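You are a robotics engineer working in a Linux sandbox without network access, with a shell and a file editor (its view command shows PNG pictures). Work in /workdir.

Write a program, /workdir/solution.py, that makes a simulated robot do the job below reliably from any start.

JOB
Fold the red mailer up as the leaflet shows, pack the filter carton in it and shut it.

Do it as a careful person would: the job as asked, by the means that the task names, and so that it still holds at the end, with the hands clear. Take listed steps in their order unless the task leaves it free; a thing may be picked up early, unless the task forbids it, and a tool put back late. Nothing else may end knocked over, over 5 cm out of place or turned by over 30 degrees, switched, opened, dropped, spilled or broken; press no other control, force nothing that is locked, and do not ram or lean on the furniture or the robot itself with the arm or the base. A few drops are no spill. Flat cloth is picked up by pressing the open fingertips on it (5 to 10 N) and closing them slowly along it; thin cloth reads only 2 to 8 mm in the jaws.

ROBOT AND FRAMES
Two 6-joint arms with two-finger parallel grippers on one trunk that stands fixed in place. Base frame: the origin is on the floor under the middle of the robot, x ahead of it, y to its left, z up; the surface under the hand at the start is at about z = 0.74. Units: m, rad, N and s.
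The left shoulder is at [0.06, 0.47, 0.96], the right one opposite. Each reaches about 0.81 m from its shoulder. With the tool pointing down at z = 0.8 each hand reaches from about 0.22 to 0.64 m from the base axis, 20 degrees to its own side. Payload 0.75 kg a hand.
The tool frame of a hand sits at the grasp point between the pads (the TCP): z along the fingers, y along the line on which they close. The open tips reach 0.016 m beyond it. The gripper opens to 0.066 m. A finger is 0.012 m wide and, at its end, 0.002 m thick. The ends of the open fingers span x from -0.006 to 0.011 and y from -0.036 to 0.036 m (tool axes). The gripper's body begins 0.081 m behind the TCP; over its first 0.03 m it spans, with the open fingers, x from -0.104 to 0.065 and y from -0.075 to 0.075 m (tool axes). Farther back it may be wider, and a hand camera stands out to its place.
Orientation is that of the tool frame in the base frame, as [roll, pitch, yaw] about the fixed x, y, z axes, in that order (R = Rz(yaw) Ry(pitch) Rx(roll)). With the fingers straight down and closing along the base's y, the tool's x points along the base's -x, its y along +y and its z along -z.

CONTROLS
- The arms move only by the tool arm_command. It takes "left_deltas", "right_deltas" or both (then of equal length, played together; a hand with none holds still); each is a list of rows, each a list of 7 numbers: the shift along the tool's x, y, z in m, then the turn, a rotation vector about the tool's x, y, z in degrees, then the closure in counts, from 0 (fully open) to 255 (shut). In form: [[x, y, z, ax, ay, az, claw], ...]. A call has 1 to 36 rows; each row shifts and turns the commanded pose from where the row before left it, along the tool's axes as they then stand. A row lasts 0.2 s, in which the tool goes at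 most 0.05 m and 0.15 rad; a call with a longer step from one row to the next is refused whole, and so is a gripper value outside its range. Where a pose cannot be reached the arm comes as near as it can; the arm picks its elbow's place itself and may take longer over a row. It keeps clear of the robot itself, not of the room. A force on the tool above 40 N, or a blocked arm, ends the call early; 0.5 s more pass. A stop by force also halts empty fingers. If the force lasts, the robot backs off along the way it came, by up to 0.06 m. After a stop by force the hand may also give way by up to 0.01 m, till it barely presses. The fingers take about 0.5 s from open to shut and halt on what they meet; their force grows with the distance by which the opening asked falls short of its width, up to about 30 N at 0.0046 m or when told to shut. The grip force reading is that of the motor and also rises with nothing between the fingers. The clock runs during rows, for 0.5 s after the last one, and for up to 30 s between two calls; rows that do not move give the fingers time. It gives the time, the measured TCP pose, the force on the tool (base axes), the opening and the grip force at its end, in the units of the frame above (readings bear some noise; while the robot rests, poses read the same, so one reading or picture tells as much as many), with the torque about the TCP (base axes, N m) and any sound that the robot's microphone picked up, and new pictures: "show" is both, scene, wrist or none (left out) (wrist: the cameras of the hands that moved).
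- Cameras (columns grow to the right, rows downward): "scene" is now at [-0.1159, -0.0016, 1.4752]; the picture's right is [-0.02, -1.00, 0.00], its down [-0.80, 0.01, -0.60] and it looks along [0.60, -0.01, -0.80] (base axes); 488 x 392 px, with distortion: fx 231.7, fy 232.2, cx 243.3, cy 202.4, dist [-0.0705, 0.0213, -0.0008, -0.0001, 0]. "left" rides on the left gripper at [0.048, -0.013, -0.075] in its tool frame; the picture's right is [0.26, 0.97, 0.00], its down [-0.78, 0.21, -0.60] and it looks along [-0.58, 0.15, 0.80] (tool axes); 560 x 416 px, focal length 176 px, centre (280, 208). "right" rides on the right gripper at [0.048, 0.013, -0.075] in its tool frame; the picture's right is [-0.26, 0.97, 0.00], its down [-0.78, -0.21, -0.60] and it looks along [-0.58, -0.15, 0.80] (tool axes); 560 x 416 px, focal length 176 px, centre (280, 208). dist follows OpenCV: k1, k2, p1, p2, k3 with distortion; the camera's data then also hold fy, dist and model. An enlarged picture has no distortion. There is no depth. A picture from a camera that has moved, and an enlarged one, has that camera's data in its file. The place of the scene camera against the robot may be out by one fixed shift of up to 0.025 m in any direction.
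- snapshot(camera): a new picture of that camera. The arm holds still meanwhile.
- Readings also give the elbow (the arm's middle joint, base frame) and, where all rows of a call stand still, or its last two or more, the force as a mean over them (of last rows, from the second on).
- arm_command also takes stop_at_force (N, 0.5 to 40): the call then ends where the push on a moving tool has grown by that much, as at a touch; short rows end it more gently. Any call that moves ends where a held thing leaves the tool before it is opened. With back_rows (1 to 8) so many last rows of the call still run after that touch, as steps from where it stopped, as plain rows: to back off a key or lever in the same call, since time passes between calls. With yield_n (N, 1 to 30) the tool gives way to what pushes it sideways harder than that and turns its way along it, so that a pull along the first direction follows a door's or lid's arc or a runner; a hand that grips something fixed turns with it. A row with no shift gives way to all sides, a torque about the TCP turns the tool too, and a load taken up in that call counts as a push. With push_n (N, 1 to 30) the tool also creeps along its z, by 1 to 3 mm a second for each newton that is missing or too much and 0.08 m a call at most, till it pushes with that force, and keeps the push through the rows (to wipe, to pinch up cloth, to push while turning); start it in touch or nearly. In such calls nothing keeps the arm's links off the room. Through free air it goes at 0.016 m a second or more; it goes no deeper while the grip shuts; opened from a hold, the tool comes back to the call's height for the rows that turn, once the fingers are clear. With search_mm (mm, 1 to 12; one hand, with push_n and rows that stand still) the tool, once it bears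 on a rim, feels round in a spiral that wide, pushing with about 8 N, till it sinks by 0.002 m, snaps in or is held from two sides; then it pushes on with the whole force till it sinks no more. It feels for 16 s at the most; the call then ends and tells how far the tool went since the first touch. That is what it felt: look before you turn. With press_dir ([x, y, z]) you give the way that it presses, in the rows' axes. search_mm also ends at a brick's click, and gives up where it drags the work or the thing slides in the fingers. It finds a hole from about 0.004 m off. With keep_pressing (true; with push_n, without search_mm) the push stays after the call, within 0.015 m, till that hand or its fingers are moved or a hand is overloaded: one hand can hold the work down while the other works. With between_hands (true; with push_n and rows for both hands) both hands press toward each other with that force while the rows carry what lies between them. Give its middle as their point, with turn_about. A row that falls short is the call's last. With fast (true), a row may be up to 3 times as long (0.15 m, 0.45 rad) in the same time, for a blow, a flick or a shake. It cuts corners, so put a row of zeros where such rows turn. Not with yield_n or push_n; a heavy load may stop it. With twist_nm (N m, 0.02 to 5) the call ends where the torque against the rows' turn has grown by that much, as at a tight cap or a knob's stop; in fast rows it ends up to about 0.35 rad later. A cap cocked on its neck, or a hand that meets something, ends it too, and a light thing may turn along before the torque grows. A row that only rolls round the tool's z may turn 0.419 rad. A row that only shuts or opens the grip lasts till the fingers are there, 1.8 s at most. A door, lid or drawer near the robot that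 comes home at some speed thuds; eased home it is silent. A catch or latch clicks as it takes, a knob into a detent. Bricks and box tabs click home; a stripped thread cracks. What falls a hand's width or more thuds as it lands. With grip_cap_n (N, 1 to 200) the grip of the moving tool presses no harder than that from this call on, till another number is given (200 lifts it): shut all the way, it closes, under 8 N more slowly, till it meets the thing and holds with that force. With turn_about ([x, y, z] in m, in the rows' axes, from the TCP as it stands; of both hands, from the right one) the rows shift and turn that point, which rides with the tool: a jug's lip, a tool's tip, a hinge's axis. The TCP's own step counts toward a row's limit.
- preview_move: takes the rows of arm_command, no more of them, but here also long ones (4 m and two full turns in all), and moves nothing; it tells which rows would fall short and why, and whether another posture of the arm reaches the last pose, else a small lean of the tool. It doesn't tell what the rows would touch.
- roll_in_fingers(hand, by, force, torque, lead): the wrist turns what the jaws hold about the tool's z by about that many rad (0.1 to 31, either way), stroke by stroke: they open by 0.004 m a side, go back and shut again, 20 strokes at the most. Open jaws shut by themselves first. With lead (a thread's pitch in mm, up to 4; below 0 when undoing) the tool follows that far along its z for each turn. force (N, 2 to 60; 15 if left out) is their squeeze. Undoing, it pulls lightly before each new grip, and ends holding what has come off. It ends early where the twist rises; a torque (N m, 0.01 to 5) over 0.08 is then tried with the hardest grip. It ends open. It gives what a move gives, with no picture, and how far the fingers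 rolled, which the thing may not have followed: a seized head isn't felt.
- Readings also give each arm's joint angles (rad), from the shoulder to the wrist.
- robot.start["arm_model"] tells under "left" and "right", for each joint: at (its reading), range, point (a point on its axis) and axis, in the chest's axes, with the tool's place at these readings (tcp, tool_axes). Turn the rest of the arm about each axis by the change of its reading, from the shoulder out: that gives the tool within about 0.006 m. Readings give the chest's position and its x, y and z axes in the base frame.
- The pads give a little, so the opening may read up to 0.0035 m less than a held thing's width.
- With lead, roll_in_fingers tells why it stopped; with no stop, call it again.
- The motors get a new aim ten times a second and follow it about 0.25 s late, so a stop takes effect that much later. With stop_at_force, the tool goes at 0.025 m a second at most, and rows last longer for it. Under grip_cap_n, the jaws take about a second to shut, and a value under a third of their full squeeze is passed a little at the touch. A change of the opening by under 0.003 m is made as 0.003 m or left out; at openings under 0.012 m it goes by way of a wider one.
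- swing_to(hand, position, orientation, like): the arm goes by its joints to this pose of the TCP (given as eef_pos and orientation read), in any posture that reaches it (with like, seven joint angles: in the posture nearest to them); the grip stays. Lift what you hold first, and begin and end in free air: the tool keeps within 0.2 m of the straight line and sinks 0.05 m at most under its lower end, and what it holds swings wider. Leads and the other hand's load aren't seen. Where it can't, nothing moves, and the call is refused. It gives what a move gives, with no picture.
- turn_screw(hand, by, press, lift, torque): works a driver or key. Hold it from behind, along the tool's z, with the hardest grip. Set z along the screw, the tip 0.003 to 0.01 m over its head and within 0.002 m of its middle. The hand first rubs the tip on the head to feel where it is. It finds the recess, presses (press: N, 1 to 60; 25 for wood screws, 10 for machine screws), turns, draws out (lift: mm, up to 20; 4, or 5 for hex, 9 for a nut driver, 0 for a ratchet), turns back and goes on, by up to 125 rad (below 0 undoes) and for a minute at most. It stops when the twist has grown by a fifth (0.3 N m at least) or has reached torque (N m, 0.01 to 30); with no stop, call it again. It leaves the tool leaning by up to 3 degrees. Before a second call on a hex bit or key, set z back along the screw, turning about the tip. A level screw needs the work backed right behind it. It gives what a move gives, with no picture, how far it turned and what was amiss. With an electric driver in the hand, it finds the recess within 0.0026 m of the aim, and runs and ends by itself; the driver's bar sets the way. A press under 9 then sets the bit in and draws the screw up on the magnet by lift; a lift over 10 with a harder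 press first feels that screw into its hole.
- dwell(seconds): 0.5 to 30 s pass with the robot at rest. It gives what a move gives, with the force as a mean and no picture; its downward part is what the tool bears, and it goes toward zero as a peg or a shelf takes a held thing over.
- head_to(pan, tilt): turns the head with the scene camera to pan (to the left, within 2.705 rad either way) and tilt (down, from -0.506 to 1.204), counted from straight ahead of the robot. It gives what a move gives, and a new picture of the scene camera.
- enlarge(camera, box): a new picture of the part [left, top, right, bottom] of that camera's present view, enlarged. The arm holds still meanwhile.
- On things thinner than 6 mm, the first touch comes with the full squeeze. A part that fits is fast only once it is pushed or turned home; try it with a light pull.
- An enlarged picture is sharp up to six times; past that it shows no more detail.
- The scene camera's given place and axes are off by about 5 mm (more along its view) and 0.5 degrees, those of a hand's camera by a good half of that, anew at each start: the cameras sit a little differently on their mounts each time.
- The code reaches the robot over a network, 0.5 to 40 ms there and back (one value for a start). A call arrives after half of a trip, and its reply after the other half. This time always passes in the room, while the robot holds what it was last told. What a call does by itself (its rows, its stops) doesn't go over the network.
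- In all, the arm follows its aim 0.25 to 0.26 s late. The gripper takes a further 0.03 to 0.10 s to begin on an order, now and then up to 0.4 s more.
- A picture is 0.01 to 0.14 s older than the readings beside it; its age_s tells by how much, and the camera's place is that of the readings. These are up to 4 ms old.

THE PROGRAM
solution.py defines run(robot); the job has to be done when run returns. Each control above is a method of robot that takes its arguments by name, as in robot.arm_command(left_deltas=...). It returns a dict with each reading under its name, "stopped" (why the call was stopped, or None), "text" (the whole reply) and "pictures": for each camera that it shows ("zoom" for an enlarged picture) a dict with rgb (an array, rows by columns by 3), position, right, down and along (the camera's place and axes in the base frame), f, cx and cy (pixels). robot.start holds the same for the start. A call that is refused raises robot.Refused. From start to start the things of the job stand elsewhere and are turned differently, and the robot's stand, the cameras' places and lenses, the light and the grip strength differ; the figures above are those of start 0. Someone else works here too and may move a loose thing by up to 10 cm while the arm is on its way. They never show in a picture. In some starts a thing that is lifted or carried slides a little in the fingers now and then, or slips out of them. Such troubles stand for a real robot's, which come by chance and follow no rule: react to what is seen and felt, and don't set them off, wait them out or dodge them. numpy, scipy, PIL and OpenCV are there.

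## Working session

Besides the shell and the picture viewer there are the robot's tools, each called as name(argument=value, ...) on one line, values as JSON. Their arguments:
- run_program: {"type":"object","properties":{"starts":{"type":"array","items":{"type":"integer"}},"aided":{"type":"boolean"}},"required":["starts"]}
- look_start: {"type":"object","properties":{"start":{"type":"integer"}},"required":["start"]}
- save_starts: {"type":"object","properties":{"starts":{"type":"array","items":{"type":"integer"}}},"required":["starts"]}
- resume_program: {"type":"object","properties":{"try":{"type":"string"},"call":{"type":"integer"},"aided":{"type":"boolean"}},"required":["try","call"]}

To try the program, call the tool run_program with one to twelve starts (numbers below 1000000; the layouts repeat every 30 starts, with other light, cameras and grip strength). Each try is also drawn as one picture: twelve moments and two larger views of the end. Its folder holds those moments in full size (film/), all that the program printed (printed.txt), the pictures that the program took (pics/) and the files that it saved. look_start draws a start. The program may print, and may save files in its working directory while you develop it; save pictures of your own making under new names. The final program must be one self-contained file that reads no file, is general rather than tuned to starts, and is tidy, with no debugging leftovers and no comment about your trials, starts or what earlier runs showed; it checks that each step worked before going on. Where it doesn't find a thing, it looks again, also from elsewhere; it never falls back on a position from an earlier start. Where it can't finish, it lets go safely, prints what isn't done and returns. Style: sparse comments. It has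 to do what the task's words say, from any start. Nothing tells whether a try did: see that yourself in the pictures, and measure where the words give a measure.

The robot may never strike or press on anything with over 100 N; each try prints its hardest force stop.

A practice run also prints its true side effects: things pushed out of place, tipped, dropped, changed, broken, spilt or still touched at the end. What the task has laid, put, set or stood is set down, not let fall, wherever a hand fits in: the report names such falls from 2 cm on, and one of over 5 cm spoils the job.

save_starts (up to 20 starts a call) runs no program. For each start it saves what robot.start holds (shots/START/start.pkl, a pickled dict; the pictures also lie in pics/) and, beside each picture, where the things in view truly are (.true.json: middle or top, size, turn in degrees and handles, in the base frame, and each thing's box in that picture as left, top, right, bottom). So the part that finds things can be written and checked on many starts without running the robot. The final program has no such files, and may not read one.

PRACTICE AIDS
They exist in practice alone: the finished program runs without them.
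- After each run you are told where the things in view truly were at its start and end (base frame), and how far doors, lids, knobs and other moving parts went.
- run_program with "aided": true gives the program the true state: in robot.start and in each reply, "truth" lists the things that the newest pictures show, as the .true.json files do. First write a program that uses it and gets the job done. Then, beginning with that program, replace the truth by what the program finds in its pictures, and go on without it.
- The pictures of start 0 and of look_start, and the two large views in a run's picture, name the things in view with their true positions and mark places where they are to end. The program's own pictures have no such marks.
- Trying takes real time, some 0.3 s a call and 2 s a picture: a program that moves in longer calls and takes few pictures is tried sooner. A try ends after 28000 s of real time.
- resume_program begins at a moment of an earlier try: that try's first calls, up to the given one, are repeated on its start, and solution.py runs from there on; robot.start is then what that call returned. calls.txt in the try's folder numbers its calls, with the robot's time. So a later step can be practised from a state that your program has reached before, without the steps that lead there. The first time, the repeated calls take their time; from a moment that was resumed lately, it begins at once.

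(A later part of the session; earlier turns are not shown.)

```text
truly, at the end (base frame, m): red mailer middle [0.376, 0.004, 0.741], turned -93.0 degrees; filter carton middle [0.386, 0.005, 0.757], turned -4.0 degrees; red mailer inside top [0.38, 0.004, 0.743], turned -93.0 degrees; red mailer left wall top middle [0.38, 0.089, 0.795], turned to 83.2 degrees (shut 90.0, open 0.0); red mailer left front ear middle [0.351, 0.091, 0.767], turned to 89.4 degrees (shut 90.0, open 0.0); red mailer right wall top middle [0.373, -0.081, 0.795], turned to 82.0 degrees (shut 90.0, open 0.0); red mailer left outer wall middle [0.38, 0.093, 0.768], turned to 89.5 degrees (shut 90.0, open 0.0); red mailer left inner wall middle [0.38, 0.086, 0.77], turned to 96.0 degrees (shut 90.0, open 0.0); red mailer right front ear middle [0.343, -0.079, 0.767], turned to 89.4 degrees (shut 90.0, open 0.0); red mailer left lid wing middle [0.381, 0.081, 0.773], turned to 89.4 degrees (shut 90.0, open 0.0); hair towel middle [0.426, 0.476, 0.763], its own corners [[0.406, 0.467, 0.745], [0.532, 0.379, 0.748], [0.517, 0.56, 0.745], [0.315, 0.612, 0.745]], 33% lying open; red mailer right outer wall middle [0.373, -0.084, 0.768], turned to 89.5 degrees (shut 90.0, open 0.0); red mailer right inner wall middle [0.373, -0.077, 0.77], turned to 97.2 degrees (shut 90.0, open 0.0); red mailer right lid wing middle [0.374, -0.073, 0.773], turned to 90.2 degrees (shut 90.0, open 0.0); red mailer right back ear middle [0.401, -0.082, 0.766], turned to 89.4 degrees (shut 90.0, open 0.0); red mailer lid middle [0.377, 0.004, 0.792], turned to 91.5 degrees (shut 90.0, open 0.0)
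truly, parts that move: red mailer right front ear turns from 90 (shut) to 0 (open) degrees: -0 at the start, -19.9 to 141.8 on the way, 89.4 at the end; red mailer left wall top turns from 90 (shut) to 0 (open) degrees: -0 at the start, -0.1 to 97.4 on the way, 83.2 at the end; red mailer left inner wall turns from 90 (shut) to 0 (open) degrees: -0 at the start, -0 to 113.3 on the way, 96 at the end; red mailer left outer wall turns from 90 (shut) to 0 (open) degrees: -0 at the start, -0.1 to 90.4 on the way, 89.5 at the end; red mailer left front ear turns from 90 (shut) to 0 (open) degrees: -0 at the start, -19.9 to 146.6 on the way, 89.4 at the end; red mailer front wall turns from 90 (shut) to 0 (open) degrees: 0 at the start, 0 to 143.4 on the way, 89.3 at the end; red mailer left back ear turns from 90 (shut) to 0 (open) degrees: 0 at the start, -17.9 to 147.5 on the way, 89.4 at the end; red mailer right outer wall turns from 90 (shut) to 0 (open) degrees: -0 at the start, -0.2 to 90.4 on the way, 89.5 at the end
The mailer is folded, packed and shut.

start 123: the program ran to its end; ended at 970 s after 396 calls; force stops 0; side effects: none; picture: runs/078_start123/film.png
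truly, at the start (base frame, m): red mailer middle [0.337, 0.02, 0.741], turned -112.0 degrees; filter carton middle [0.383, -0.232, 0.754], turned -70.0 degrees; red mailer inside top [0.341, 0.019, 0.743], turned -112.0 degrees; red mailer left outer wall middle [0.381, 0.127, 0.741], turned to -0.0 degrees (shut 90.0, open 0.0); red mailer front wall middle [0.265, 0.049, 0.741], turned to 0.0 degrees (shut 90.0, open 0.0); red mailer left front ear middle [0.307, 0.148, 0.741], turned to -0.0 degrees (shut 90.0, open 0.0); red mailer left wall top middle [0.392, 0.154, 0.741], turned to -0.0 degrees (shut 90.0, open 0.0); red mailer back wall middle [0.41, -0.009, 0.741], turned to -0.0 degrees (shut 90.0, open 0.0); red mailer left back ear middle [0.449, 0.091, 0.741], turned to 0.0 degrees (shut 90.0, open 0.0); red mailer left inner wall middle [0.403, 0.181, 0.741], turned to -0.0 degrees (shut 90.0, open 0.0); red mailer right outer wall middle [0.294, -0.086, 0.741], turned to -0.0 degrees (shut 90.0, open 0.0); red mailer right front ear middle [0.226, -0.051, 0.741], turned to -0.0 degrees (shut 90.0, open 0.0); red mailer left lid wing middle [0.517, 0.051, 0.741], turned to 0.0 degrees (shut 90.0, open 0.0); red mailer lid middle [0.481, -0.038, 0.741], turned to -0.0 degrees (shut 90.0, open 0.0); red mailer right back ear middle [0.368, -0.108, 0.741], turned to 0.0 degrees (shut 90.0, open 0.0); red mailer right wall top middle [0.283, -0.114, 0.741], turned to -0.0 degrees (shut 90.0, open 0.0)
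truly, at the end (base frame, m): red mailer middle [0.38, 0.015, 0.741], turned -92.0 degrees; red mailer inside top [0.384, 0.015, 0.743], turned -92.0 degrees; hair towel middle [0.376, 0.476, 0.763], its own corners [[0.356, 0.467, 0.745], [0.482, 0.379, 0.748], [0.467, 0.56, 0.745], [0.265, 0.612, 0.745]], 33% lying open; red mailer left wall top middle [0.383, 0.1, 0.795], turned to 81.9 degrees (shut 90.0, open 0.0); red mailer left front ear middle [0.353, 0.101, 0.767], turned to 89.4 degrees (shut 90.0, open 0.0); red mailer left outer wall middle [0.383, 0.104, 0.768], turned to 89.5 degrees (shut 90.0, open 0.0); red mailer right wall top middle [0.378, -0.07, 0.795], turned to 84.9 degrees (shut 90.0, open 0.0); red mailer left inner wall middle [0.383, 0.097, 0.77], turned to 97.3 degrees (shut 90.0, open 0.0); red mailer left lid wing middle [0.383, 0.092, 0.773], turned to 88.8 degrees (shut 90.0, open 0.0); red mailer right front ear middle [0.348, -0.069, 0.767], turned to 89.4 degrees (shut 90.0, open 0.0); red mailer right outer wall middle [0.378, -0.073, 0.768], turned to 89.5 degrees (shut 90.0, open 0.0); red mailer left back ear middle [0.411, 0.099, 0.766], turned to 89.4 degrees (shut 90.0, open 0.0); red mailer right inner wall middle [0.378, -0.066, 0.769], turned to 94.3 degrees (shut 90.0, open 0.0); red mailer right lid wing middle [0.379, -0.062, 0.773], turned to 88.8 degrees (shut 90.0, open 0.0); red mailer right back ear middle [0.407, -0.071, 0.766], turned to 89.4 degrees (shut 90.0, open 0.0); red mailer lid middle [0.381, 0.015, 0.792], turned to 91.5 degrees (shut 90.0, open 0.0)
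truly, parts that move: red mailer left outer wall turns from 90 (shut) to 0 (open) degrees: -0 at the start, -0 to 90.2 on the way, 89.5 at the end; red mailer front wall turns from 90 (shut) to 0 (open) degrees: 0 at the start, 0 to 140.8 on the way, 89.3 at the end; red mailer left front ear turns from 90 (shut) to 0 (open) degrees: -0 at the start, -12.8 to 144.2 on the way, 89.4 at the end; red mailer left wall top turns from 90 (shut) to 0 (open) degrees: -0 at the start, -0 to 92.7 on the way, 81.9 at the end; red mailer back wall turns from 90 (shut) to 0 (open) degrees: -0 at the start, -0 to 143.7 on the way, 91.2 at the end; red mailer left back ear turns from 90 (shut) to 0 (open) degrees: 0 at the start, -16.5 to 145.3 on the way, 89.4 at the end; red mailer left inner wall turns from 90 (shut) to 0 (open) degrees: -0 at the start, -0 to 108.4 on the way, 97.3 at the end; red mailer right outer wall turns from 90 (shut) to 0 (open) degrees: -0 at the start, -0.1 to 90.3 on the way, 89.5 at the end
The mailer is folded, packed and shut.

start 124: the program ran to its end; ended at 965 s after 387 calls; force stops 0; side effects: none; picture: runs/078_start124/film.png
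truly, at the start (base frame, m): red mailer middle [0.347, 0.029, 0.741], turned -82.0 degrees; filter carton middle [0.44, -0.258, 0.754], turned 113.0 degrees; red mailer inside top [0.351, 0.029, 0.743], turned -82.0 degrees; red mailer left back ear middle [0.409, 0.145, 0.741], turned to 0.0 degrees (shut 90.0, open 0.0); red mailer left outer wall middle [0.332, 0.143, 0.741], turned to -0.0 degrees (shut 90.0, open 0.0); red mailer left wall top middle [0.328, 0.172, 0.741], turned to -0.0 degrees (shut 90.0, open 0.0); red mailer left inner wall middle [0.324, 0.201, 0.741], turned to -0.0 degrees (shut 90.0, open 0.0); red mailer left lid wing middle [0.488, 0.144, 0.741], turned to 0.0 degrees (shut 90.0, open 0.0); red mailer back wall middle [0.424, 0.039, 0.741], turned to -0.0 degrees (shut 90.0, open 0.0); red mailer left front ear middle [0.257, 0.125, 0.741], turned to -0.0 degrees (shut 90.0, open 0.0); red mailer lid middle [0.5, 0.049, 0.741], turned to -0.0 degrees (shut 90.0, open 0.0); red mailer front wall middle [0.27, 0.018, 0.741], turned to 0.0 degrees (shut 90.0, open 0.0); red mailer tuck flap middle [0.572, 0.058, 0.741], turned to -0.0 degrees (shut 90.0, open 0.0); red mailer right inner wall middle [0.37, -0.144, 0.741], turned to -0.0 degrees (shut 90.0, open 0.0); red mailer right back ear middle [0.437, -0.068, 0.741], turned to 0.0 degrees (shut 90.0, open 0.0); red mailer right wall top middle [0.366, -0.115, 0.741], turned to -0.0 degrees (shut 90.0, open 0.0)
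truly, at the end (base frame, m): red mailer middle [0.389, -0.01, 0.741], turned -87.0 degrees; filter carton middle [0.398, -0.008, 0.757], turned -176.0 degrees; red mailer inside top [0.393, -0.01, 0.743], turned -87.0 degrees; red mailer left wall top middle [0.385, 0.075, 0.795], turned to 84.2 degrees (shut 90.0, open 0.0); red mailer left front ear middle [0.356, 0.074, 0.767], turned to 89.4 degrees (shut 90.0, open 0.0); red mailer right wall top middle [0.393, -0.095, 0.795], turned to 84.9 degrees (shut 90.0, open 0.0); red mailer left outer wall middle [0.385, 0.079, 0.768], turned to 89.5 degrees (shut 90.0, open 0.0); red mailer left inner wall middle [0.385, 0.072, 0.769], turned to 95.0 degrees (shut 90.0, open 0.0); red mailer left lid wing middle [0.386, 0.068, 0.773], turned to 88.8 degrees (shut 90.0, open 0.0); red mailer right front ear middle [0.363, -0.096, 0.767], turned to 89.4 degrees (shut 90.0, open 0.0); red mailer right outer wall middle [0.393, -0.098, 0.768], turned to 89.5 degrees (shut 90.0, open 0.0); red mailer left back ear middle [0.414, 0.077, 0.766], turned to 89.4 degrees (shut 90.0, open 0.0); red mailer right inner wall middle [0.393, -0.091, 0.769], turned to 94.3 degrees (shut 90.0, open 0.0); red mailer right lid wing middle [0.393, -0.086, 0.773], turned to 91.1 degrees (shut 90.0, open 0.0); red mailer right back ear middle [0.421, -0.094, 0.766], turned to 89.4 degrees (shut 90.0, open 0.0); hair towel middle [0.426, 0.526, 0.763], its own corners [[0.406, 0.517, 0.745], [0.532, 0.429, 0.748], [0.517, 0.61, 0.745], [0.315, 0.662, 0.745]], 33% lying open
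truly, parts that move: red mailer left back ear turns from 90 (shut) to 0 (open) degrees: 0 at the start, -18.2 to 147.9 on the way, 89.4 at the end; red mailer left outer wall turns from 90 (shut) to 0 (open) degrees: -0 at the start, -0 to 90.2 on the way, 89.5 at the end; red mailer left wall top turns from 90 (shut) to 0 (open) degrees: -0 at the start, -0 to 94.5 on the way, 84.2 at the end; red mailer left inner wall turns from 90 (shut) to 0 (open) degrees: -0 at the start, -0 to 108.6 on the way, 95 at the end; red mailer left lid wing turns from 90 (shut) to 0 (open) degrees: 0 at the start, 0 to 148.9 on the way, 88.8 at the end; red mailer back wall turns from 90 (shut) to 0 (open) degrees: -0 at the start, -0.1 to 144.3 on the way, 91.2 at the end; red mailer left front ear turns from 90 (shut) to 0 (open) degrees: -0 at the start, -10.2 to 147.7 on the way, 89.4 at the end; red mailer lid turns from 90 (shut) to 0 (open) degrees: -0 at the start, -5.1 to 91.5 on the way, 91.5 at the end
The mailer is folded, packed and shut.

start 125: the program ran to its end; ended at 957 s after 384 calls; force stops 0; side effects: none; picture: runs/078_start125/film.png
truly, at the start (base frame, m): red mailer middle [0.376, -0.019, 0.741], turned -75.0 degrees; filter carton middle [0.416, -0.302, 0.754], turned -129.0 degrees; red mailer inside top [0.38, -0.018, 0.743], turned -75.0 degrees; red mailer left outer wall middle [0.346, 0.092, 0.741], turned to -0.0 degrees (shut 90.0, open 0.0); red mailer left wall top middle [0.338, 0.121, 0.741], turned to -0.0 degrees (shut 90.0, open 0.0); red mailer left front ear middle [0.274, 0.064, 0.741], turned to -0.0 degrees (shut 90.0, open 0.0); red mailer left back ear middle [0.422, 0.105, 0.741], turned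 to 0.0 degrees (shut 90.0, open 0.0); red mailer left inner wall middle [0.33, 0.149, 0.741], turned to -0.0 degrees (shut 90.0, open 0.0); red mailer right inner wall middle [0.422, -0.186, 0.741], turned to -0.0 degrees (shut 90.0, open 0.0); red mailer front wall middle [0.301, -0.039, 0.741], turned to 0.0 degrees (shut 90.0, open 0.0); red mailer back wall middle [0.452, 0.002, 0.741], turned to -0.0 degrees (shut 90.0, open 0.0); red mailer right wall top middle [0.415, -0.158, 0.741], turned to -0.0 degrees (shut 90.0, open 0.0); red mailer left lid wing middle [0.5, 0.115, 0.741], turned to 0.0 degrees (shut 90.0, open 0.0); red mailer right outer wall middle [0.407, -0.13, 0.741], turned to -0.0 degrees (shut 90.0, open 0.0); red mailer right front ear middle [0.331, -0.142, 0.741], turned to -0.0 degrees (shut 90.0, open 0.0); red mailer lid middle [0.525, 0.022, 0.741], turned to -0.0 degrees (shut 90.0, open 0.0)
truly, at the end (base frame, m): red mailer middle [0.398, 0.007, 0.741], turned -90.0 degrees; red mailer inside top [0.402, 0.007, 0.743], turned -90.0 degrees; red mailer left wall top middle [0.398, 0.093, 0.795], turned to 83.4 degrees (shut 90.0, open 0.0); red mailer left front ear middle [0.368, 0.093, 0.767], turned to 89.4 degrees (shut 90.0, open 0.0); hair towel middle [0.426, 0.476, 0.763], its own corners [[0.406, 0.467, 0.745], [0.532, 0.379, 0.748], [0.517, 0.56, 0.745], [0.315, 0.612, 0.745]], 33% lying open; red mailer left outer wall middle [0.398, 0.096, 0.768], turned to 89.5 degrees (shut 90.0, open 0.0); red mailer right wall top middle [0.398, -0.078, 0.795], turned to 82.4 degrees (shut 90.0, open 0.0); red mailer left inner wall middle [0.398, 0.089, 0.77], turned to 95.8 degrees (shut 90.0, open 0.0); red mailer left lid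 wing middle [0.398, 0.085, 0.773], turned to 88.8 degrees (shut 90.0, open 0.0); red mailer right front ear middle [0.368, -0.078, 0.767], turned to 89.4 degrees (shut 90.0, open 0.0); red mailer left back ear middle [0.426, 0.093, 0.766], turned to 89.4 degrees (shut 90.0, open 0.0); red mailer right outer wall middle [0.398, -0.081, 0.768], turned to 89.5 degrees (shut 90.0, open 0.0); red mailer right inner wall middle [0.398, -0.074, 0.77], turned to 96.8 degrees (shut 90.0, open 0.0); red mailer right lid wing middle [0.398, -0.07, 0.773], turned to 90.1 degrees (shut 90.0, open 0.0); red mailer right back ear middle [0.426, -0.078, 0.766], turned to 89.4 degrees (shut 90.0, open 0.0); red mailer lid middle [0.398, 0.007, 0.792], turned to 91.5 degrees (shut 90.0, open 0.0)
truly, parts that move: red mailer left outer wall turns from 90 (shut) to 0 (open) degrees: -0 at the start, -0 to 90.1 on the way, 89.5 at the end; red mailer left wall top turns from 90 (shut) to 0 (open) degrees: -0 at the start, -0 to 96.6 on the way, 83.4 at the end; red mailer left front ear turns from 90 (shut) to 0 (open) degrees: -0 at the start, -18.5 to 146.8 on the way, 89.4 at the end; red mailer left back ear turns from 90 (shut) to 0 (open) degrees: 0 at the start, -16.6 to 146.7 on the way, 89.4 at the end; red mailer left inner wall turns from 90 (shut) to 0 (open) degrees: -0 at the start, -0 to 105.9 on the way, 95.8 at the end; red mailer right inner wall turns from 90 (shut) to 0 (open) degrees: -0 at the start, -0 to 108.2 on the way, 96.8 at the end; red mailer front wall turns from 90 (shut) to 0 (open) degrees: 0 at the start, 0 to 142.9 on the way, 89.3 at the end; red mailer back wall turns from 90 (shut) to 0 (open) degrees: -0 at the start, -0 to 143.7 on the way, 91.2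 at the end
Broke off trying to set the carton aside: the carton was moved
The mailer is folded, packed and shut.

start 126: the program ran to its end; ended at 979 s after 398 calls; force stops 0; side effects: none; picture: runs/078_start126/film.png
truly, at the start (base frame, m): red mailer middle [0.428, -0.031, 0.741], turned -26.0 degrees; filter carton middle [0.343, -0.255, 0.754], turned 91.0 degrees; red mailer inside top [0.43, -0.028, 0.743], turned -26.0 degrees; red mailer left outer wall middle [0.325, 0.019, 0.741], turned to -0.0 degrees (shut 90.0, open 0.0); red mailer left back ear middle [0.366, 0.085, 0.741], turned to 0.0 degrees (shut 90.0, open 0.0); red mailer left wall top middle [0.298, 0.033, 0.741], turned to -0.0 degrees (shut 90.0, open 0.0); red mailer left inner wall middle [0.272, 0.045, 0.741], turned to -0.0 degrees (shut 90.0, open 0.0); red mailer back wall middle [0.463, 0.039, 0.741], turned to -0.0 degrees (shut 90.0, open 0.0); red mailer left front ear middle [0.298, -0.053, 0.741], turned to -0.0 degrees (shut 90.0, open 0.0); red mailer left lid wing middle [0.411, 0.15, 0.741], turned to 0.0 degrees (shut 90.0, open 0.0); red mailer right front ear middle [0.491, -0.147, 0.741], turned to -0.0 degrees (shut 90.0, open 0.0); red mailer front wall middle [0.394, -0.101, 0.741], turned to 0.0 degrees (shut 90.0, open 0.0); red mailer lid middle [0.497, 0.107, 0.741], turned to -0.0 degrees (shut 90.0, open 0.0); red mailer right outer wall middle [0.532, -0.082, 0.741], turned to -0.0 degrees (shut 90.0, open 0.0); red mailer right wall top middle [0.558, -0.095, 0.741], turned to -0.0 degrees (shut 90.0, open 0.0); red mailer right back ear middle [0.558, -0.01, 0.741], turned to 0.0 degrees (shut 90.0, open 0.0)
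truly, at the end (base frame, m): red mailer middle [0.39, 0.008, 0.741], turned -91.0 degrees; filter carton middle [0.398, 0.008, 0.757], turned 0.0 degrees; red mailer inside top [0.394, 0.008, 0.743], turned -91.0 degrees; red mailer left wall top middle [0.39, 0.094, 0.795], turned to 83.3 degrees (shut 90.0, open 0.0); red mailer left front ear middle [0.361, 0.094, 0.767], turned to 89.4 degrees (shut 90.0, open 0.0); red mailer left outer wall middle [0.39, 0.097, 0.768], turned to 89.5 degrees (shut 90.0, open 0.0); red mailer right wall top middle [0.389, -0.077, 0.795], turned to 82.8 degrees (shut 90.0, open 0.0); red mailer left inner wall middle [0.39, 0.09, 0.77], turned to 95.8 degrees (shut 90.0, open 0.0); red mailer left lid wing middle [0.391, 0.085, 0.773], turned to 89.8 degrees (shut 90.0, open 0.0); red mailer right front ear middle [0.359, -0.076, 0.767], turned to 89.4 degrees (shut 90.0, open 0.0); red mailer right outer wall middle [0.389, -0.08, 0.768], turned to 89.5 degrees (shut 90.0, open 0.0); hair towel middle [0.376, 0.526, 0.763], its own corners [[0.356, 0.517, 0.745], [0.482, 0.429, 0.748], [0.467, 0.61, 0.745], [0.265, 0.662, 0.745]], 33% lying open; red mailer right inner wall middle [0.389, -0.073, 0.77], turned to 96.4 degrees (shut 90.0, open 0.0); red mailer right lid wing middle [0.39, -0.069, 0.773], turned to 89.4 degrees (shut 90.0, open 0.0); red mailer right back ear middle [0.417, -0.077, 0.766], turned to 89.4 degrees (shut 90.0, open 0.0); red mailer lid middle [0.39, 0.008, 0.792], turned to 91.5 degrees (shut 90.0, open 0.0)
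truly, parts that move: red mailer left outer wall turns from 90 (shut) to 0 (open) degrees: -0 at the start, -0 to 90.4 on the way, 89.5 at the end; red mailer left back ear turns from 90 (shut) to 0 (open) degrees: 0 at the start, -18.7 to 148.9 on the way, 89.4 at the end; red mailer left wall top turns from 90 (shut) to 0 (open) degrees: -0 at the start, -0 to 97 on the way, 83.3 at the end; red mailer left inner wall turns from 90 (shut) to 0 (open) degrees: -0 at the start, -0 to 108.3 on the way, 95.8 at the end; red mailer back wall turns from 90 (shut) to 0 (open) degrees: -0 at the start, -0.1 to 144.5 on the way, 91.2 at the end; red mailer left front ear turns from 90 (shut) to 0 (open) degrees: -0 at the start, -17.6 to 147.1 on the way, 89.4 at the end; red mailer left lid wing turns from 90 (shut) to 0 (open) degrees: 0 at the start, 0 to 150.8 on the way, 89.8 at the end; red mailer right front ear turns from 90 (shut) to 0 (open) degrees: -0 at the start, -17.6 to 140.3 on the way, 89.4 at the end
The mailer is folded, packed and shut.

start 127: the program ran to its end; ended at 951 s after 386 calls; force stops 0; side effects: none; picture: runs/078_start127/film.png
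truly, at the start (base frame, m): red mailer middle [0.309, -0.033, 0.741], turned -100.0 degrees; filter carton middle [0.472, -0.268, 0.754], turned -114.0 degrees; red mailer inside top [0.313, -0.033, 0.743], turned -100.0 degrees; red mailer left outer wall middle [0.329, 0.081, 0.741], turned to -0.0 degrees (shut 90.0, open 0.0); red mailer left wall top middle [0.334, 0.11, 0.741], turned to -0.0 degrees (shut 90.0, open 0.0); red mailer left inner wall middle [0.339, 0.139, 0.741], turned to -0.0 degrees (shut 90.0, open 0.0); red mailer left back ear middle [0.403, 0.06, 0.741], turned to 0.0 degrees (shut 90.0, open 0.0); red mailer left front ear middle [0.252, 0.086, 0.741], turned to -0.0 degrees (shut 90.0, open 0.0); red mailer back wall middle [0.386, -0.046, 0.741], turned to -0.0 degrees (shut 90.0, open 0.0); red mailer left lid wing middle [0.478, 0.036, 0.741], turned to 0.0 degrees (shut 90.0, open 0.0); red mailer front wall middle [0.233, -0.02, 0.741], turned to 0.0 degrees (shut 90.0, open 0.0); red mailer lid middle [0.461, -0.059, 0.741], turned to -0.0 degrees (shut 90.0, open 0.0); red mailer right inner wall middle [0.28, -0.204, 0.741], turned to -0.0 degrees (shut 90.0, open 0.0); red mailer right back ear middle [0.367, -0.151, 0.741], turned to 0.0 degrees (shut 90.0, open 0.0); red mailer right wall top middle [0.285, -0.176, 0.741], turned to -0.0 degrees (shut 90.0, open 0.0); red mailer right lid wing middle [0.446, -0.154, 0.741], turned to 0.0 degrees (shut 90.0, open 0.0)
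truly, at the end (base frame, m): red mailer middle [0.395, 0.02, 0.741], turned -87.0 degrees; filter carton middle [0.403, 0.023, 0.757], turned -178.0 degrees; red mailer inside top [0.399, 0.02, 0.743], turned -87.0 degrees; hair towel middle [0.376, 0.476, 0.763], its own corners [[0.356, 0.467, 0.745], [0.482, 0.379, 0.748], [0.467, 0.56, 0.745], [0.265, 0.612, 0.745]], 33% lying open; red mailer left wall top middle [0.392, 0.105, 0.795], turned to 83.5 degrees (shut 90.0, open 0.0); red mailer left front ear middle [0.362, 0.103, 0.767], turned to 89.4 degrees (shut 90.0, open 0.0); red mailer right wall top middle [0.399, -0.065, 0.795], turned to 82.4 degrees (shut 90.0, open 0.0); red mailer left outer wall middle [0.391, 0.108, 0.768], turned to 89.5 degrees (shut 90.0, open 0.0); red mailer left inner wall middle [0.392, 0.101, 0.77], turned to 95.6 degrees (shut 90.0, open 0.0); red mailer left lid wing middle [0.393, 0.097, 0.773], turned to 88.9 degrees (shut 90.0, open 0.0); red mailer right front ear middle [0.37, -0.067, 0.767], turned to 89.4 degrees (shut 90.0, open 0.0); red mailer right outer wall middle [0.4, -0.069, 0.768], turned to 89.5 degrees (shut 90.0, open 0.0); red mailer left back ear middle [0.42, 0.106, 0.766], turned to 89.4 degrees (shut 90.0, open 0.0); red mailer right inner wall middle [0.399, -0.062, 0.77], turned to 96.7 degrees (shut 90.0, open 0.0); red mailer right lid wing middle [0.4, -0.057, 0.773], turned to 90.2 degrees (shut 90.0, open 0.0); red mailer right back ear middle [0.428, -0.064, 0.766], turned to 89.4 degrees (shut 90.0, open 0.0)
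truly, parts that move: red mailer left outer wall turns from 90 (shut) to 0 (open) degrees: -0 at the start, -0 to 90.4 on the way, 89.5 at the end; red mailer left wall top turns from 90 (shut) to 0 (open) degrees: -0 at the start, -0 to 90.4 on the way, 83.5 at the end; red mailer left inner wall turns from 90 (shut) to 0 (open) degrees: -0 at the start, -0 to 108.5 on the way, 95.6 at the end; red mailer left back ear turns from 90 (shut) to 0 (open) degrees: 0 at the start, -13.2 to 145.8 on the way, 89.4 at the end; red mailer left front ear turns from 90 (shut) to 0 (open) degrees: -0 at the start, -9.6 to 144.5 on the way, 89.4 at the end; red mailer back wall turns from 90 (shut) to 0 (open) degrees: -0 at the start, -0 to 142.4 on the way, 91.2 at the end; red mailer left lid wing turns from 90 (shut) to 0 (open) degrees: 0 at the start, 0 to 149.1 on the way, 88.9 at the end; red mailer front wall turns from 90 (shut) to 0 (open) degrees: 0 at the start, 0 to 139.3 on the way, 89.3 at the end
The mailer is folded, packed and shut.

start 128: the program ran to its end; ended at 982 s after 391 calls; force stops 0; side effects: none; picture: runs/078_start128/film.png
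truly, at the start (base frame, m): red mailer middle [0.337, 0.039, 0.741], turned -110.0 degrees; filter carton middle [0.409, -0.227, 0.754], turned 76.0 degrees; red mailer inside top [0.341, 0.038, 0.743], turned -110.0 degrees; red mailer left front ear middle [0.302, 0.166, 0.741], turned to -0.0 degrees (shut 90.0, open 0.0); red mailer left outer wall middle [0.376, 0.148, 0.741], turned to -0.0 degrees (shut 90.0, open 0.0); red mailer left wall top middle [0.387, 0.176, 0.741], turned to -0.0 degrees (shut 90.0, open 0.0); red mailer front wall middle [0.264, 0.066, 0.741], turned to 0.0 degrees (shut 90.0, open 0.0); red mailer left inner wall middle [0.396, 0.203, 0.741], turned to -0.0 degrees (shut 90.0, open 0.0); red mailer left back ear middle [0.446, 0.114, 0.741], turned to 0.0 degrees (shut 90.0, open 0.0); red mailer back wall middle [0.411, 0.013, 0.741], turned to -0.0 degrees (shut 90.0, open 0.0); red mailer left lid wing middle [0.516, 0.077, 0.741], turned to 0.0 degrees (shut 90.0, open 0.0); red mailer right front ear middle [0.229, -0.036, 0.741], turned to -0.0 degrees (shut 90.0, open 0.0); red mailer right outer wall middle [0.299, -0.069, 0.741], turned to -0.0 degrees (shut 90.0, open 0.0); red mailer lid middle [0.483, -0.013, 0.741], turned to -0.0 degrees (shut 90.0, open 0.0); red mailer right back ear middle [0.373, -0.088, 0.741], turned to 0.0 degrees (shut 90.0, open 0.0); red mailer right inner wall middle [0.279, -0.124, 0.741], turned to 0.0 degrees (shut 90.0, open 0.0)
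truly, at the end (base frame, m): red mailer middle [0.388, 0.01, 0.741], turned -92.0 degrees; filter carton middle [0.396, 0.013, 0.757], turned -3.0 degrees; red mailer inside top [0.392, 0.01, 0.743], turned -92.0 degrees; red mailer left wall top middle [0.391, 0.095, 0.795], turned to 83.2 degrees (shut 90.0, open 0.0); red mailer right wall top middle [0.386, -0.075, 0.795], turned to 84.0 degrees (shut 90.0, open 0.0); red mailer left front ear middle [0.362, 0.096, 0.767], turned to 89.4 degrees (shut 90.0, open 0.0); red mailer left outer wall middle [0.391, 0.099, 0.768], turned to 89.5 degrees (shut 90.0, open 0.0); red mailer left inner wall middle [0.391, 0.092, 0.77], turned to 96.0 degrees (shut 90.0, open 0.0); red mailer right front ear middle [0.356, -0.074, 0.767], turned to 89.4 degrees (shut 90.0, open 0.0); red mailer left lid wing middle [0.392, 0.088, 0.773], turned to 88.8 degrees (shut 90.0, open 0.0); red mailer right outer wall middle [0.386, -0.078, 0.768], turned to 89.5 degrees (shut 90.0, open 0.0); red mailer right inner wall middle [0.386, -0.071, 0.77], turned to 95.1 degrees (shut 90.0, open 0.0); red mailer right lid wing middle [0.387, -0.067, 0.773], turned to 89.4 degrees (shut 90.0, open 0.0); red mailer left back ear middle [0.42, 0.094, 0.766], turned to 89.4 degrees (shut 90.0, open 0.0); red mailer right back ear middle [0.415, -0.076, 0.766], turned to 89.4 degrees (shut 90.0, open 0.0); hair towel middle [0.426, 0.526, 0.763], its own corners [[0.406, 0.517, 0.745], [0.532, 0.429, 0.748], [0.517, 0.61, 0.745], [0.315, 0.662, 0.745]], 33% lying open
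truly, parts that move: red mailer left front ear turns from 90 (shut) to 0 (open) degrees: -0 at the start, -12.9 to 145.9 on the way, 89.4 at the end; red mailer left outer wall turns from 90 (shut) to 0 (open) degrees: -0 at the start, -0.1 to 90.3 on the way, 89.5 at the end; red mailer left wall top turns from 90 (shut) to 0 (open) degrees: -0 at the start, -0 to 93 on the way, 83.2 at the end; red mailer front wall turns from 90 (shut) to 0 (open) degrees: 0 at the start, 0 to 140.9 on the way, 89.3 at the end; red mailer left inner wall turns from 90 (shut) to 0 (open) degrees: -0 at the start, -0 to 109.1 on the way, 96 at the end; red mailer left back ear turns from 90 (shut) to 0 (open) degrees: 0 at the start, -13.3 to 145.8 on the way, 89.4 at the end; red mailer back wall turns from 90 (shut) to 0 (open) degrees: -0 at the start, -0.1 to 142.5 on the way, 91.2 at the end; red mailer left lid wing turns from 90 (shut) to 0 (open) degrees: 0 at the start, 0 to 148.9 on the way, 88.8 at the end
The mailer is folded, packed and shut.

start 129: the program ran to its end; ended at 923 s after 369 calls; force stops 0; side effects: none; picture: runs/078_start129/film.png
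truly, at the start (base frame, m): red mailer middle [0.4, -0.072, 0.741], turned 54.0 degrees; filter carton middle [0.502, -0.257, 0.754], turned 96.0 degrees; red mailer inside top [0.396, -0.07, 0.743], turned 54.0 degrees; red mailer left front ear middle [0.4, -0.204, 0.741], turned to -0.0 degrees (shut 90.0, open 0.0); red mailer left inner wall middle [0.298, -0.213, 0.741], turned to 0.0 degrees (shut 90.0, open 0.0); red mailer left wall top middle [0.315, -0.19, 0.741], turned to 0.0 degrees (shut 90.0, open 0.0); red mailer left outer wall middle [0.333, -0.165, 0.741], turned to -0.0 degrees (shut 90.0, open 0.0); red mailer right lid wing middle [0.329, 0.097, 0.741], turned to 0.0 degrees (shut 90.0, open 0.0); red mailer right back ear middle [0.4, 0.06, 0.741], turned to 0.0 degrees (shut 90.0, open 0.0); red mailer lid middle [0.274, 0.018, 0.741], turned to -0.0 degrees (shut 90.0, open 0.0); red mailer back wall middle [0.336, -0.026, 0.741], turned to -0.0 degrees (shut 90.0, open 0.0); red mailer left back ear middle [0.275, -0.115, 0.741], turned to 0.0 degrees (shut 90.0, open 0.0); red mailer front wall middle [0.463, -0.117, 0.741], turned to 0.0 degrees (shut 90.0, open 0.0); red mailer right outer wall middle [0.466, 0.022, 0.741], turned to -0.0 degrees (shut 90.0, open 0.0); red mailer tuck flap middle [0.215, 0.06, 0.741], turned to -0.0 degrees (shut 90.0, open 0.0); red mailer right wall top middle [0.484, 0.046, 0.741], turned to -0.0 degrees (shut 90.0, open 0.0)
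truly, at the end (base frame, m): red mailer middle [0.379, 0.022, 0.741], turned -92.0 degrees; filter carton middle [0.389, 0.019, 0.757], turned 177.0 degrees; red mailer inside top [0.383, 0.022, 0.743], turned -92.0 degrees; red mailer left wall top middle [0.383, 0.107, 0.795], turned to 83.6 degrees (shut 90.0, open 0.0); red mailer left front ear middle [0.354, 0.108, 0.767], turned to 89.4 degrees (shut 90.0, open 0.0); red mailer right wall top middle [0.376, -0.063, 0.795], turned to 83.8 degrees (shut 90.0, open 0.0); red mailer left outer wall middle [0.383, 0.11, 0.768], turned to 89.5 degrees (shut 90.0, open 0.0); red mailer left inner wall middle [0.383, 0.103, 0.77], turned to 95.5 degrees (shut 90.0, open 0.0); red mailer left lid wing middle [0.383, 0.099, 0.773], turned to 90.2 degrees (shut 90.0, open 0.0); red mailer right front ear middle [0.346, -0.062, 0.767], turned to 89.4 degrees (shut 90.0, open 0.0); red mailer right outer wall middle [0.376, -0.067, 0.768], turned to 89.5 degrees (shut 90.0, open 0.0); red mailer left back ear middle [0.412, 0.106, 0.766], turned to 89.4 degrees (shut 90.0, open 0.0); red mailer right inner wall middle [0.376, -0.06, 0.77], turned to 95.4 degrees (shut 90.0, open 0.0); red mailer right lid wing middle [0.377, -0.056, 0.773], turned to 88.9 degrees (shut 90.0, open 0.0); red mailer right back ear middle [0.404, -0.064, 0.766], turned to 89.4 degrees (shut 90.0, open 0.0); hair towel middle [0.426, 0.526, 0.763], its own corners [[0.406, 0.517, 0.745], [0.532, 0.429, 0.748], [0.517, 0.61, 0.745], [0.315, 0.662, 0.745]], 33% lying open
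truly, parts that move: red mailer left front ear turns from 90 (shut) to 0 (open) degrees: -0 at the start, -15.9 to 147.4 on the way, 89.4 at the end; red mailer left inner wall turns from 90 (shut) to 0 (open) degrees: 0 at the start, 0 to 108.1 on the way, 95.5 at the end; red mailer left wall top turns from 90 (shut) to 0 (open) degrees: 0 at the start, 0 to 93.5 on the way, 83.6 at the end; red mailer left outer wall turns from 90 (shut) to 0 (open) degrees: -0 at the start, -0.1 to 90.4 on the way, 89.5 at the end; red mailer right lid wing turns from 90 (shut) to 0 (open) degrees: 0 at the start, -1.8 to 149.1 on the way, 88.9 at the end; red mailer right back ear turns from 90 (shut) to 0 (open) degrees: 0 at the start, -14.9 to 141.6 on the way, 89.4 at the end; red mailer lid turns from 90 (shut) to 0 (open) degrees: -0 at the start, -4.7 to 91.5 on the way, 91.5 at the end; red mailer back wall turns from 90 (shut) to 0 (open) degrees: -0 at the start, -0 to 143.2 on the way, 91.2 at the end
The mailer is folded, packed and shut.

start 130: the program ran to its end; ended at 171 s after 94 calls; force stops 0; side effects: none; picture: runs/078_start130/film.png
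truly, at the start (base frame, m): red mailer middle [0.38, 0.038, 0.741], turned -65.0 degrees; filter carton middle [0.49, -0.276, 0.754], turned -47.0 degrees; red mailer inside top [0.383, 0.04, 0.743], turned -65.0 degrees; red mailer left outer wall middle [0.33, 0.142, 0.741], turned to -0.0 degrees (shut 90.0, open 0.0); red mailer left wall top middle [0.317, 0.169, 0.741], turned to -0.0 degrees (shut 90.0, open 0.0); red mailer left front ear middle [0.264, 0.102, 0.741], turned to -0.0 degrees (shut 90.0, open 0.0); red mailer left back ear middle [0.403, 0.168, 0.741], turned to 0.0 degrees (shut 90.0, open 0.0); red mailer front wall middle [0.309, 0.005, 0.741], turned to 0.0 degrees (shut 90.0, open 0.0); red mailer left inner wall middle [0.305, 0.195, 0.741], turned to -0.0 degrees (shut 90.0, open 0.0); red mailer back wall middle [0.45, 0.072, 0.741], turned to -0.0 degrees (shut 90.0, open 0.0); red mailer left lid wing middle [0.478, 0.192, 0.741], turned to 0.0 degrees (shut 90.0, open 0.0); red mailer right front ear middle [0.357, -0.092, 0.741], turned to -0.0 degrees (shut 90.0, open 0.0); red mailer right inner wall middle [0.454, -0.119, 0.741], turned to -0.0 degrees (shut 90.0, open 0.0); red mailer lid middle [0.519, 0.105, 0.741], turned to -0.0 degrees (shut 90.0, open 0.0); red mailer right wall top middle [0.442, -0.093, 0.741], turned to -0.0 degrees (shut 90.0, open 0.0); red mailer right outer wall middle [0.429, -0.066, 0.741], turned to -0.0 degrees (shut 90.0, open 0.0)
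truly, at the end (base frame, m): red mailer middle [0.38, 0.038, 0.741], turned -65.0 degrees; filter carton middle [0.556, -0.223, 0.754], turned -48.0 degrees; red mailer inside top [0.383, 0.04, 0.743], turned -65.0 degrees; red mailer left inner wall middle [0.305, 0.195, 0.741], turned to -0.0 degrees (shut 90.0, open 0.0); red mailer left wall top middle [0.317, 0.169, 0.741], turned to -0.0 degrees (shut 90.0, open 0.0); red mailer left outer wall middle [0.33, 0.142, 0.741], turned to -0.0 degrees (shut 90.0, open 0.0); red mailer left back ear middle [0.403, 0.168, 0.741], turned to 0.0 degrees (shut 90.0, open 0.0); red mailer left front ear middle [0.264, 0.102, 0.741], turned to -0.0 degrees (shut 90.0, open 0.0); hair towel middle [0.426, 0.476, 0.763], its own corners [[0.406, 0.467, 0.745], [0.532, 0.379, 0.748], [0.517, 0.56, 0.745], [0.315, 0.612, 0.745]], 33% lying open; red mailer left lid wing middle [0.478, 0.192, 0.741], turned to 0.0 degrees (shut 90.0, open 0.0); red mailer right front ear middle [0.357, -0.092, 0.741], turned to -0.0 degrees (shut 90.0, open 0.0); red mailer right inner wall middle [0.454, -0.119, 0.741], turned to -0.0 degrees (shut 90.0, open 0.0); red mailer right wall top middle [0.442, -0.093, 0.741], turned to -0.0 degrees (shut 90.0, open 0.0); red mailer right outer wall middle [0.429, -0.066, 0.741], turned to -0.0 degrees (shut 90.0, open 0.0); red mailer back wall middle [0.45, 0.072, 0.741], turned to -0.0 degrees (shut 90.0, open 0.0); red mailer lid middle [0.519, 0.105, 0.741], turned to -0.0 degrees (shut 90.0, open 0.0)
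truly, parts that move: red mailer left outer wall turns from 90 (shut) to 0 (open) degrees: -0 at the start, -0 to -0 on the way, -0 at the end; red mailer left wall top turns from 90 (shut) to 0 (open) degrees: -0 at the start, -0 to -0 on the way, -0 at the end; red mailer left front ear turns from 90 (shut) to 0 (open) degrees: -0 at the start, -0 to -0 on the way, -0 at the end; red mailer left back ear turns from 90 (shut) to 0 (open) degrees: 0 at the start, 0 to 0 on the way, 0 at the end; red mailer front wall turns from 90 (shut) to 0 (open) degrees: 0 at the start, 0 to 0 on the way, 0 at the end; red mailer left inner wall turns from 90 (shut) to 0 (open) degrees: -0 at the start, -0 to -0 on the way, -0 at the end; red mailer back wall turns from 90 (shut) to 0 (open) degrees: -0 at the start, -0 to -0 on the way, -0 at the end; red mailer left lid wing turns from 90 (shut) to 0 (open) degrees: 0 at the start, 0 to 0 on the way, 0 at the end
Broke off trying to set the carton aside: the carton is not between the fingers
Broke off trying to set the carton aside: the right arm cannot reach where it has to go
Broke off trying to set the carton aside: the right arm cannot reach where it has to go
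Broke off trying to set the carton aside: the right arm cannot reach where it has to go
Broke off trying to set the carton aside: the right arm cannot reach where it has to go
Broke off trying to set the carton aside: the right arm cannot reach where it has to go
Gave up: the robot did not manage to set the carton aside. Not done: make room, fold the front wall up, fold the back wall up, fold the ears in, set the walls upright, lock the side walls, pack the carton, fold the lid's flaps in, shut the lid.

start 131: the program ran to its end; ended at 953 s after 386 calls; force stops 0; side effects: none; picture: runs/078_start131/film.png
truly, at the start (base frame, m): red mailer middle [0.344, -0.007, 0.741], turned -95.0 degrees; filter carton middle [0.462, -0.27, 0.754], turned 82.0 degrees; red mailer inside top [0.348, -0.007, 0.743], turned -95.0 degrees; red mailer left outer wall middle [0.354, 0.108, 0.741], turned to -0.0 degrees (shut 90.0, open 0.0); red mailer left wall top middle [0.356, 0.138, 0.741], turned to -0.0 degrees (shut 90.0, open 0.0); red mailer left front ear middle [0.277, 0.107, 0.741], turned to -0.0 degrees (shut 90.0, open 0.0); red mailer left inner wall middle [0.359, 0.167, 0.741], turned to -0.0 degrees (shut 90.0, open 0.0); red mailer left back ear middle [0.429, 0.094, 0.741], turned to 0.0 degrees (shut 90.0, open 0.0); red mailer front wall middle [0.266, 0.0, 0.741], turned to 0.0 degrees (shut 90.0, open 0.0); red mailer back wall middle [0.422, -0.013, 0.741], turned to -0.0 degrees (shut 90.0, open 0.0); red mailer right inner wall middle [0.329, -0.18, 0.741], turned to -0.0 degrees (shut 90.0, open 0.0); red mailer left lid wing middle [0.507, 0.076, 0.741], turned to 0.0 degrees (shut 90.0, open 0.0); red mailer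 right wall top middle [0.331, -0.151, 0.741], turned to -0.0 degrees (shut 90.0, open 0.0); red mailer right outer wall middle [0.334, -0.121, 0.741], turned to -0.0 degrees (shut 90.0, open 0.0); red mailer lid middle [0.498, -0.02, 0.741], turned to -0.0 degrees (shut 90.0, open 0.0); red mailer right back ear middle [0.411, -0.12, 0.741], turned to 0.0 degrees (shut 90.0, open 0.0)
truly, at the end (base frame, m): red mailer middle [0.385, 0.015, 0.741], turned -90.0 degrees; filter carton middle [0.391, 0.015, 0.757], turned 0.0 degrees; red mailer inside top [0.389, 0.015, 0.743], turned -90.0 degrees; hair towel middle [0.326, 0.476, 0.763], its own corners [[0.306, 0.467, 0.745], [0.432, 0.379, 0.748], [0.417, 0.56, 0.745], [0.215, 0.612, 0.745]], 33% lying open; red mailer left wall top middle [0.384, 0.1, 0.795], turned to 83.8 degrees (shut 90.0, open 0.0); red mailer left front ear middle [0.355, 0.1, 0.767], turned to 89.4 degrees (shut 90.0, open 0.0); red mailer left outer wall middle [0.384, 0.103, 0.768], turned to 89.5 degrees (shut 90.0, open 0.0); red mailer right wall top middle [0.385, -0.07, 0.795], turned to 86.4 degrees (shut 90.0, open 0.0); red mailer left inner wall middle [0.384, 0.096, 0.77], turned to 95.4 degrees (shut 90.0, open 0.0); red mailer left lid wing middle [0.385, 0.092, 0.773], turned to 88.8 degrees (shut 90.0, open 0.0); red mailer right front ear middle [0.356, -0.07, 0.767], turned to 89.4 degrees (shut 90.0, open 0.0); red mailer left back ear middle [0.413, 0.1, 0.766], turned to 89.4 degrees (shut 90.0, open 0.0); red mailer right outer wall middle [0.385, -0.074, 0.768], turned to 89.5 degrees (shut 90.0, open 0.0); red mailer right inner wall middle [0.385, -0.067, 0.769], turned to 92.8 degrees (shut 90.0, open 0.0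); red mailer right lid wing middle [0.386, -0.062, 0.773], turned to 89.0 degrees (shut 90.0, open 0.0); red mailer right back ear middle [0.414, -0.07, 0.766], turned to 89.4 degrees (shut 90.0, open 0.0)
truly, parts that move: red mailer left outer wall turns from 90 (shut) to 0 (open) degrees: -0 at the start, -0 to 90.4 on the way, 89.5 at the end; red mailer left wall top turns from 90 (shut) to 0 (open) degrees: -0 at the start, -0 to 95.7 on the way, 83.8 at the end; red mailer left front ear turns from 90 (shut) to 0 (open) degrees: -0 at the start, -10.3 to 145.9 on the way, 89.4 at the end; red mailer left inner wall turns from 90 (shut) to 0 (open) degrees: -0 at the start, -0 to 108.9 on the way, 95.4 at the end; red mailer left back ear turns from 90 (shut) to 0 (open) degrees: 0 at the start, -18 to 147.2 on the way, 89.4 at the end; red mailer front wall turns from 90 (shut) to 0 (open) degrees: 0 at the start, 0 to 139.6 on the way, 89.3 at the end; red mailer back wall turns from 90 (shut) to 0 (open) degrees: -0 at the start, -0.1 to 144.2 on the way, 91.2 at the end; red mailer right inner wall turns from 90 (shut) to 0 (open) degrees: -0 at the start, -0 to 100.1 on the way, 92.8 at the end
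The mailer is folded, packed and shut.
```

```bash
cd /workdir; cut -c1-150 runs/078_start130/calls.txt | sed -n 28,62p; ls runs/078_start130/pics | tr '\n' ' '
```

```text
28 74.0 s enlarge
29 74.2 s enlarge
30 76.4 s arm_command
31 76.4 s enlarge
32 77.8 s arm_command
33 79.5 s arm_command
34 81.8 s arm_command
35 82.6 s arm_command
36 84.5 s arm_command
37 84.5 s enlarge
38 85.2 s enlarge
39 85.4 s enlarge
40 89.8 s arm_command
41 89.8 s enlarge
42 91.1 s arm_command
43 92.9 s arm_command
44 94.0 s arm_command
45 95.1 s arm_command
46 97.2 s arm_command
47 101.4 s arm_command
48 101.4 s enlarge
49 102.1 s enlarge
50 102.3 s enlarge
51 106.8 s arm_command
52 106.8 s enlarge
53 108.2 s arm_command
54 110.0 s arm_command
55 111.1 s arm_command
56 112.2 s arm_command
57 114.3 s arm_command
58 118.5 s arm_command
59 118.5 s enlarge
60 119.3 s enlarge
61 119.5 s enlarge
62 124.0 s arm_command
000_left.json 000_left.png 000_right.json 000_right.png 000_scene.json 000_scene.png 003_scene.json 003_scene.png 004_zoom.json 004_zoom.png 005_zoom.json 005_zoom.png 006_left.json 006_left.png 007_left.json 007_left.png 009_left.json 009_left.png 010_left.json 010_left.png 011_left.json 011_left.png 013_left.json 013_left.png 014_left.json 014_left.png 016_left.json 016_left.png 017_left.json 017_left.png 020_zoom.json 020_zoom.png 021_right.json 021_right.png 023_right.json 023_right.png 024_right.json 024_right.png 026_right.json 026_right.png 027_right.json 027_right.png 029_right.json 029_right.png 030_right.json 030_right.png 032_right.json 032_right.png 033_right.json 033_right.png 036_zoom.json 036_zoom.png 037_zoom.json 037_zoom.png 038_zoom.json 038_zoom.png 041_zoom.json 041_zoom.png 048_zoom.json 048_zoom.png 049_zoom.json 049_zoom.png 050_zoom.json 050_zoom.png 053_zoom.json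 053_zoom.png 062_zoom.json 062_zoom.png 063_zoom.json 063_zoom.png 064_zoom.json 064_zoom.png 067_zoom.json 067_zoom.png 075_zoom.json 075_zoom.png 076_zoom.json 076_zoom.png 077_zoom.json 077_zoom.png 080_zoom.json 080_zoom.png 088_zoom.json 088_zoom.png 089_zoom.json 089_zoom.png 090_zoom.json 090_zoom.png 093_zoom.json 093_zoom.png 101_zoom.json 101_zoom.png 102_zoom.json 102_zoom.png 103_zoom.json 103_zoom.png 106_zoom.json 106_zoom.png 114_zoom.json 114_zoom.png 115_zoom.json 115_zoom.png 116_zoom.json 116_zoom.png 
```

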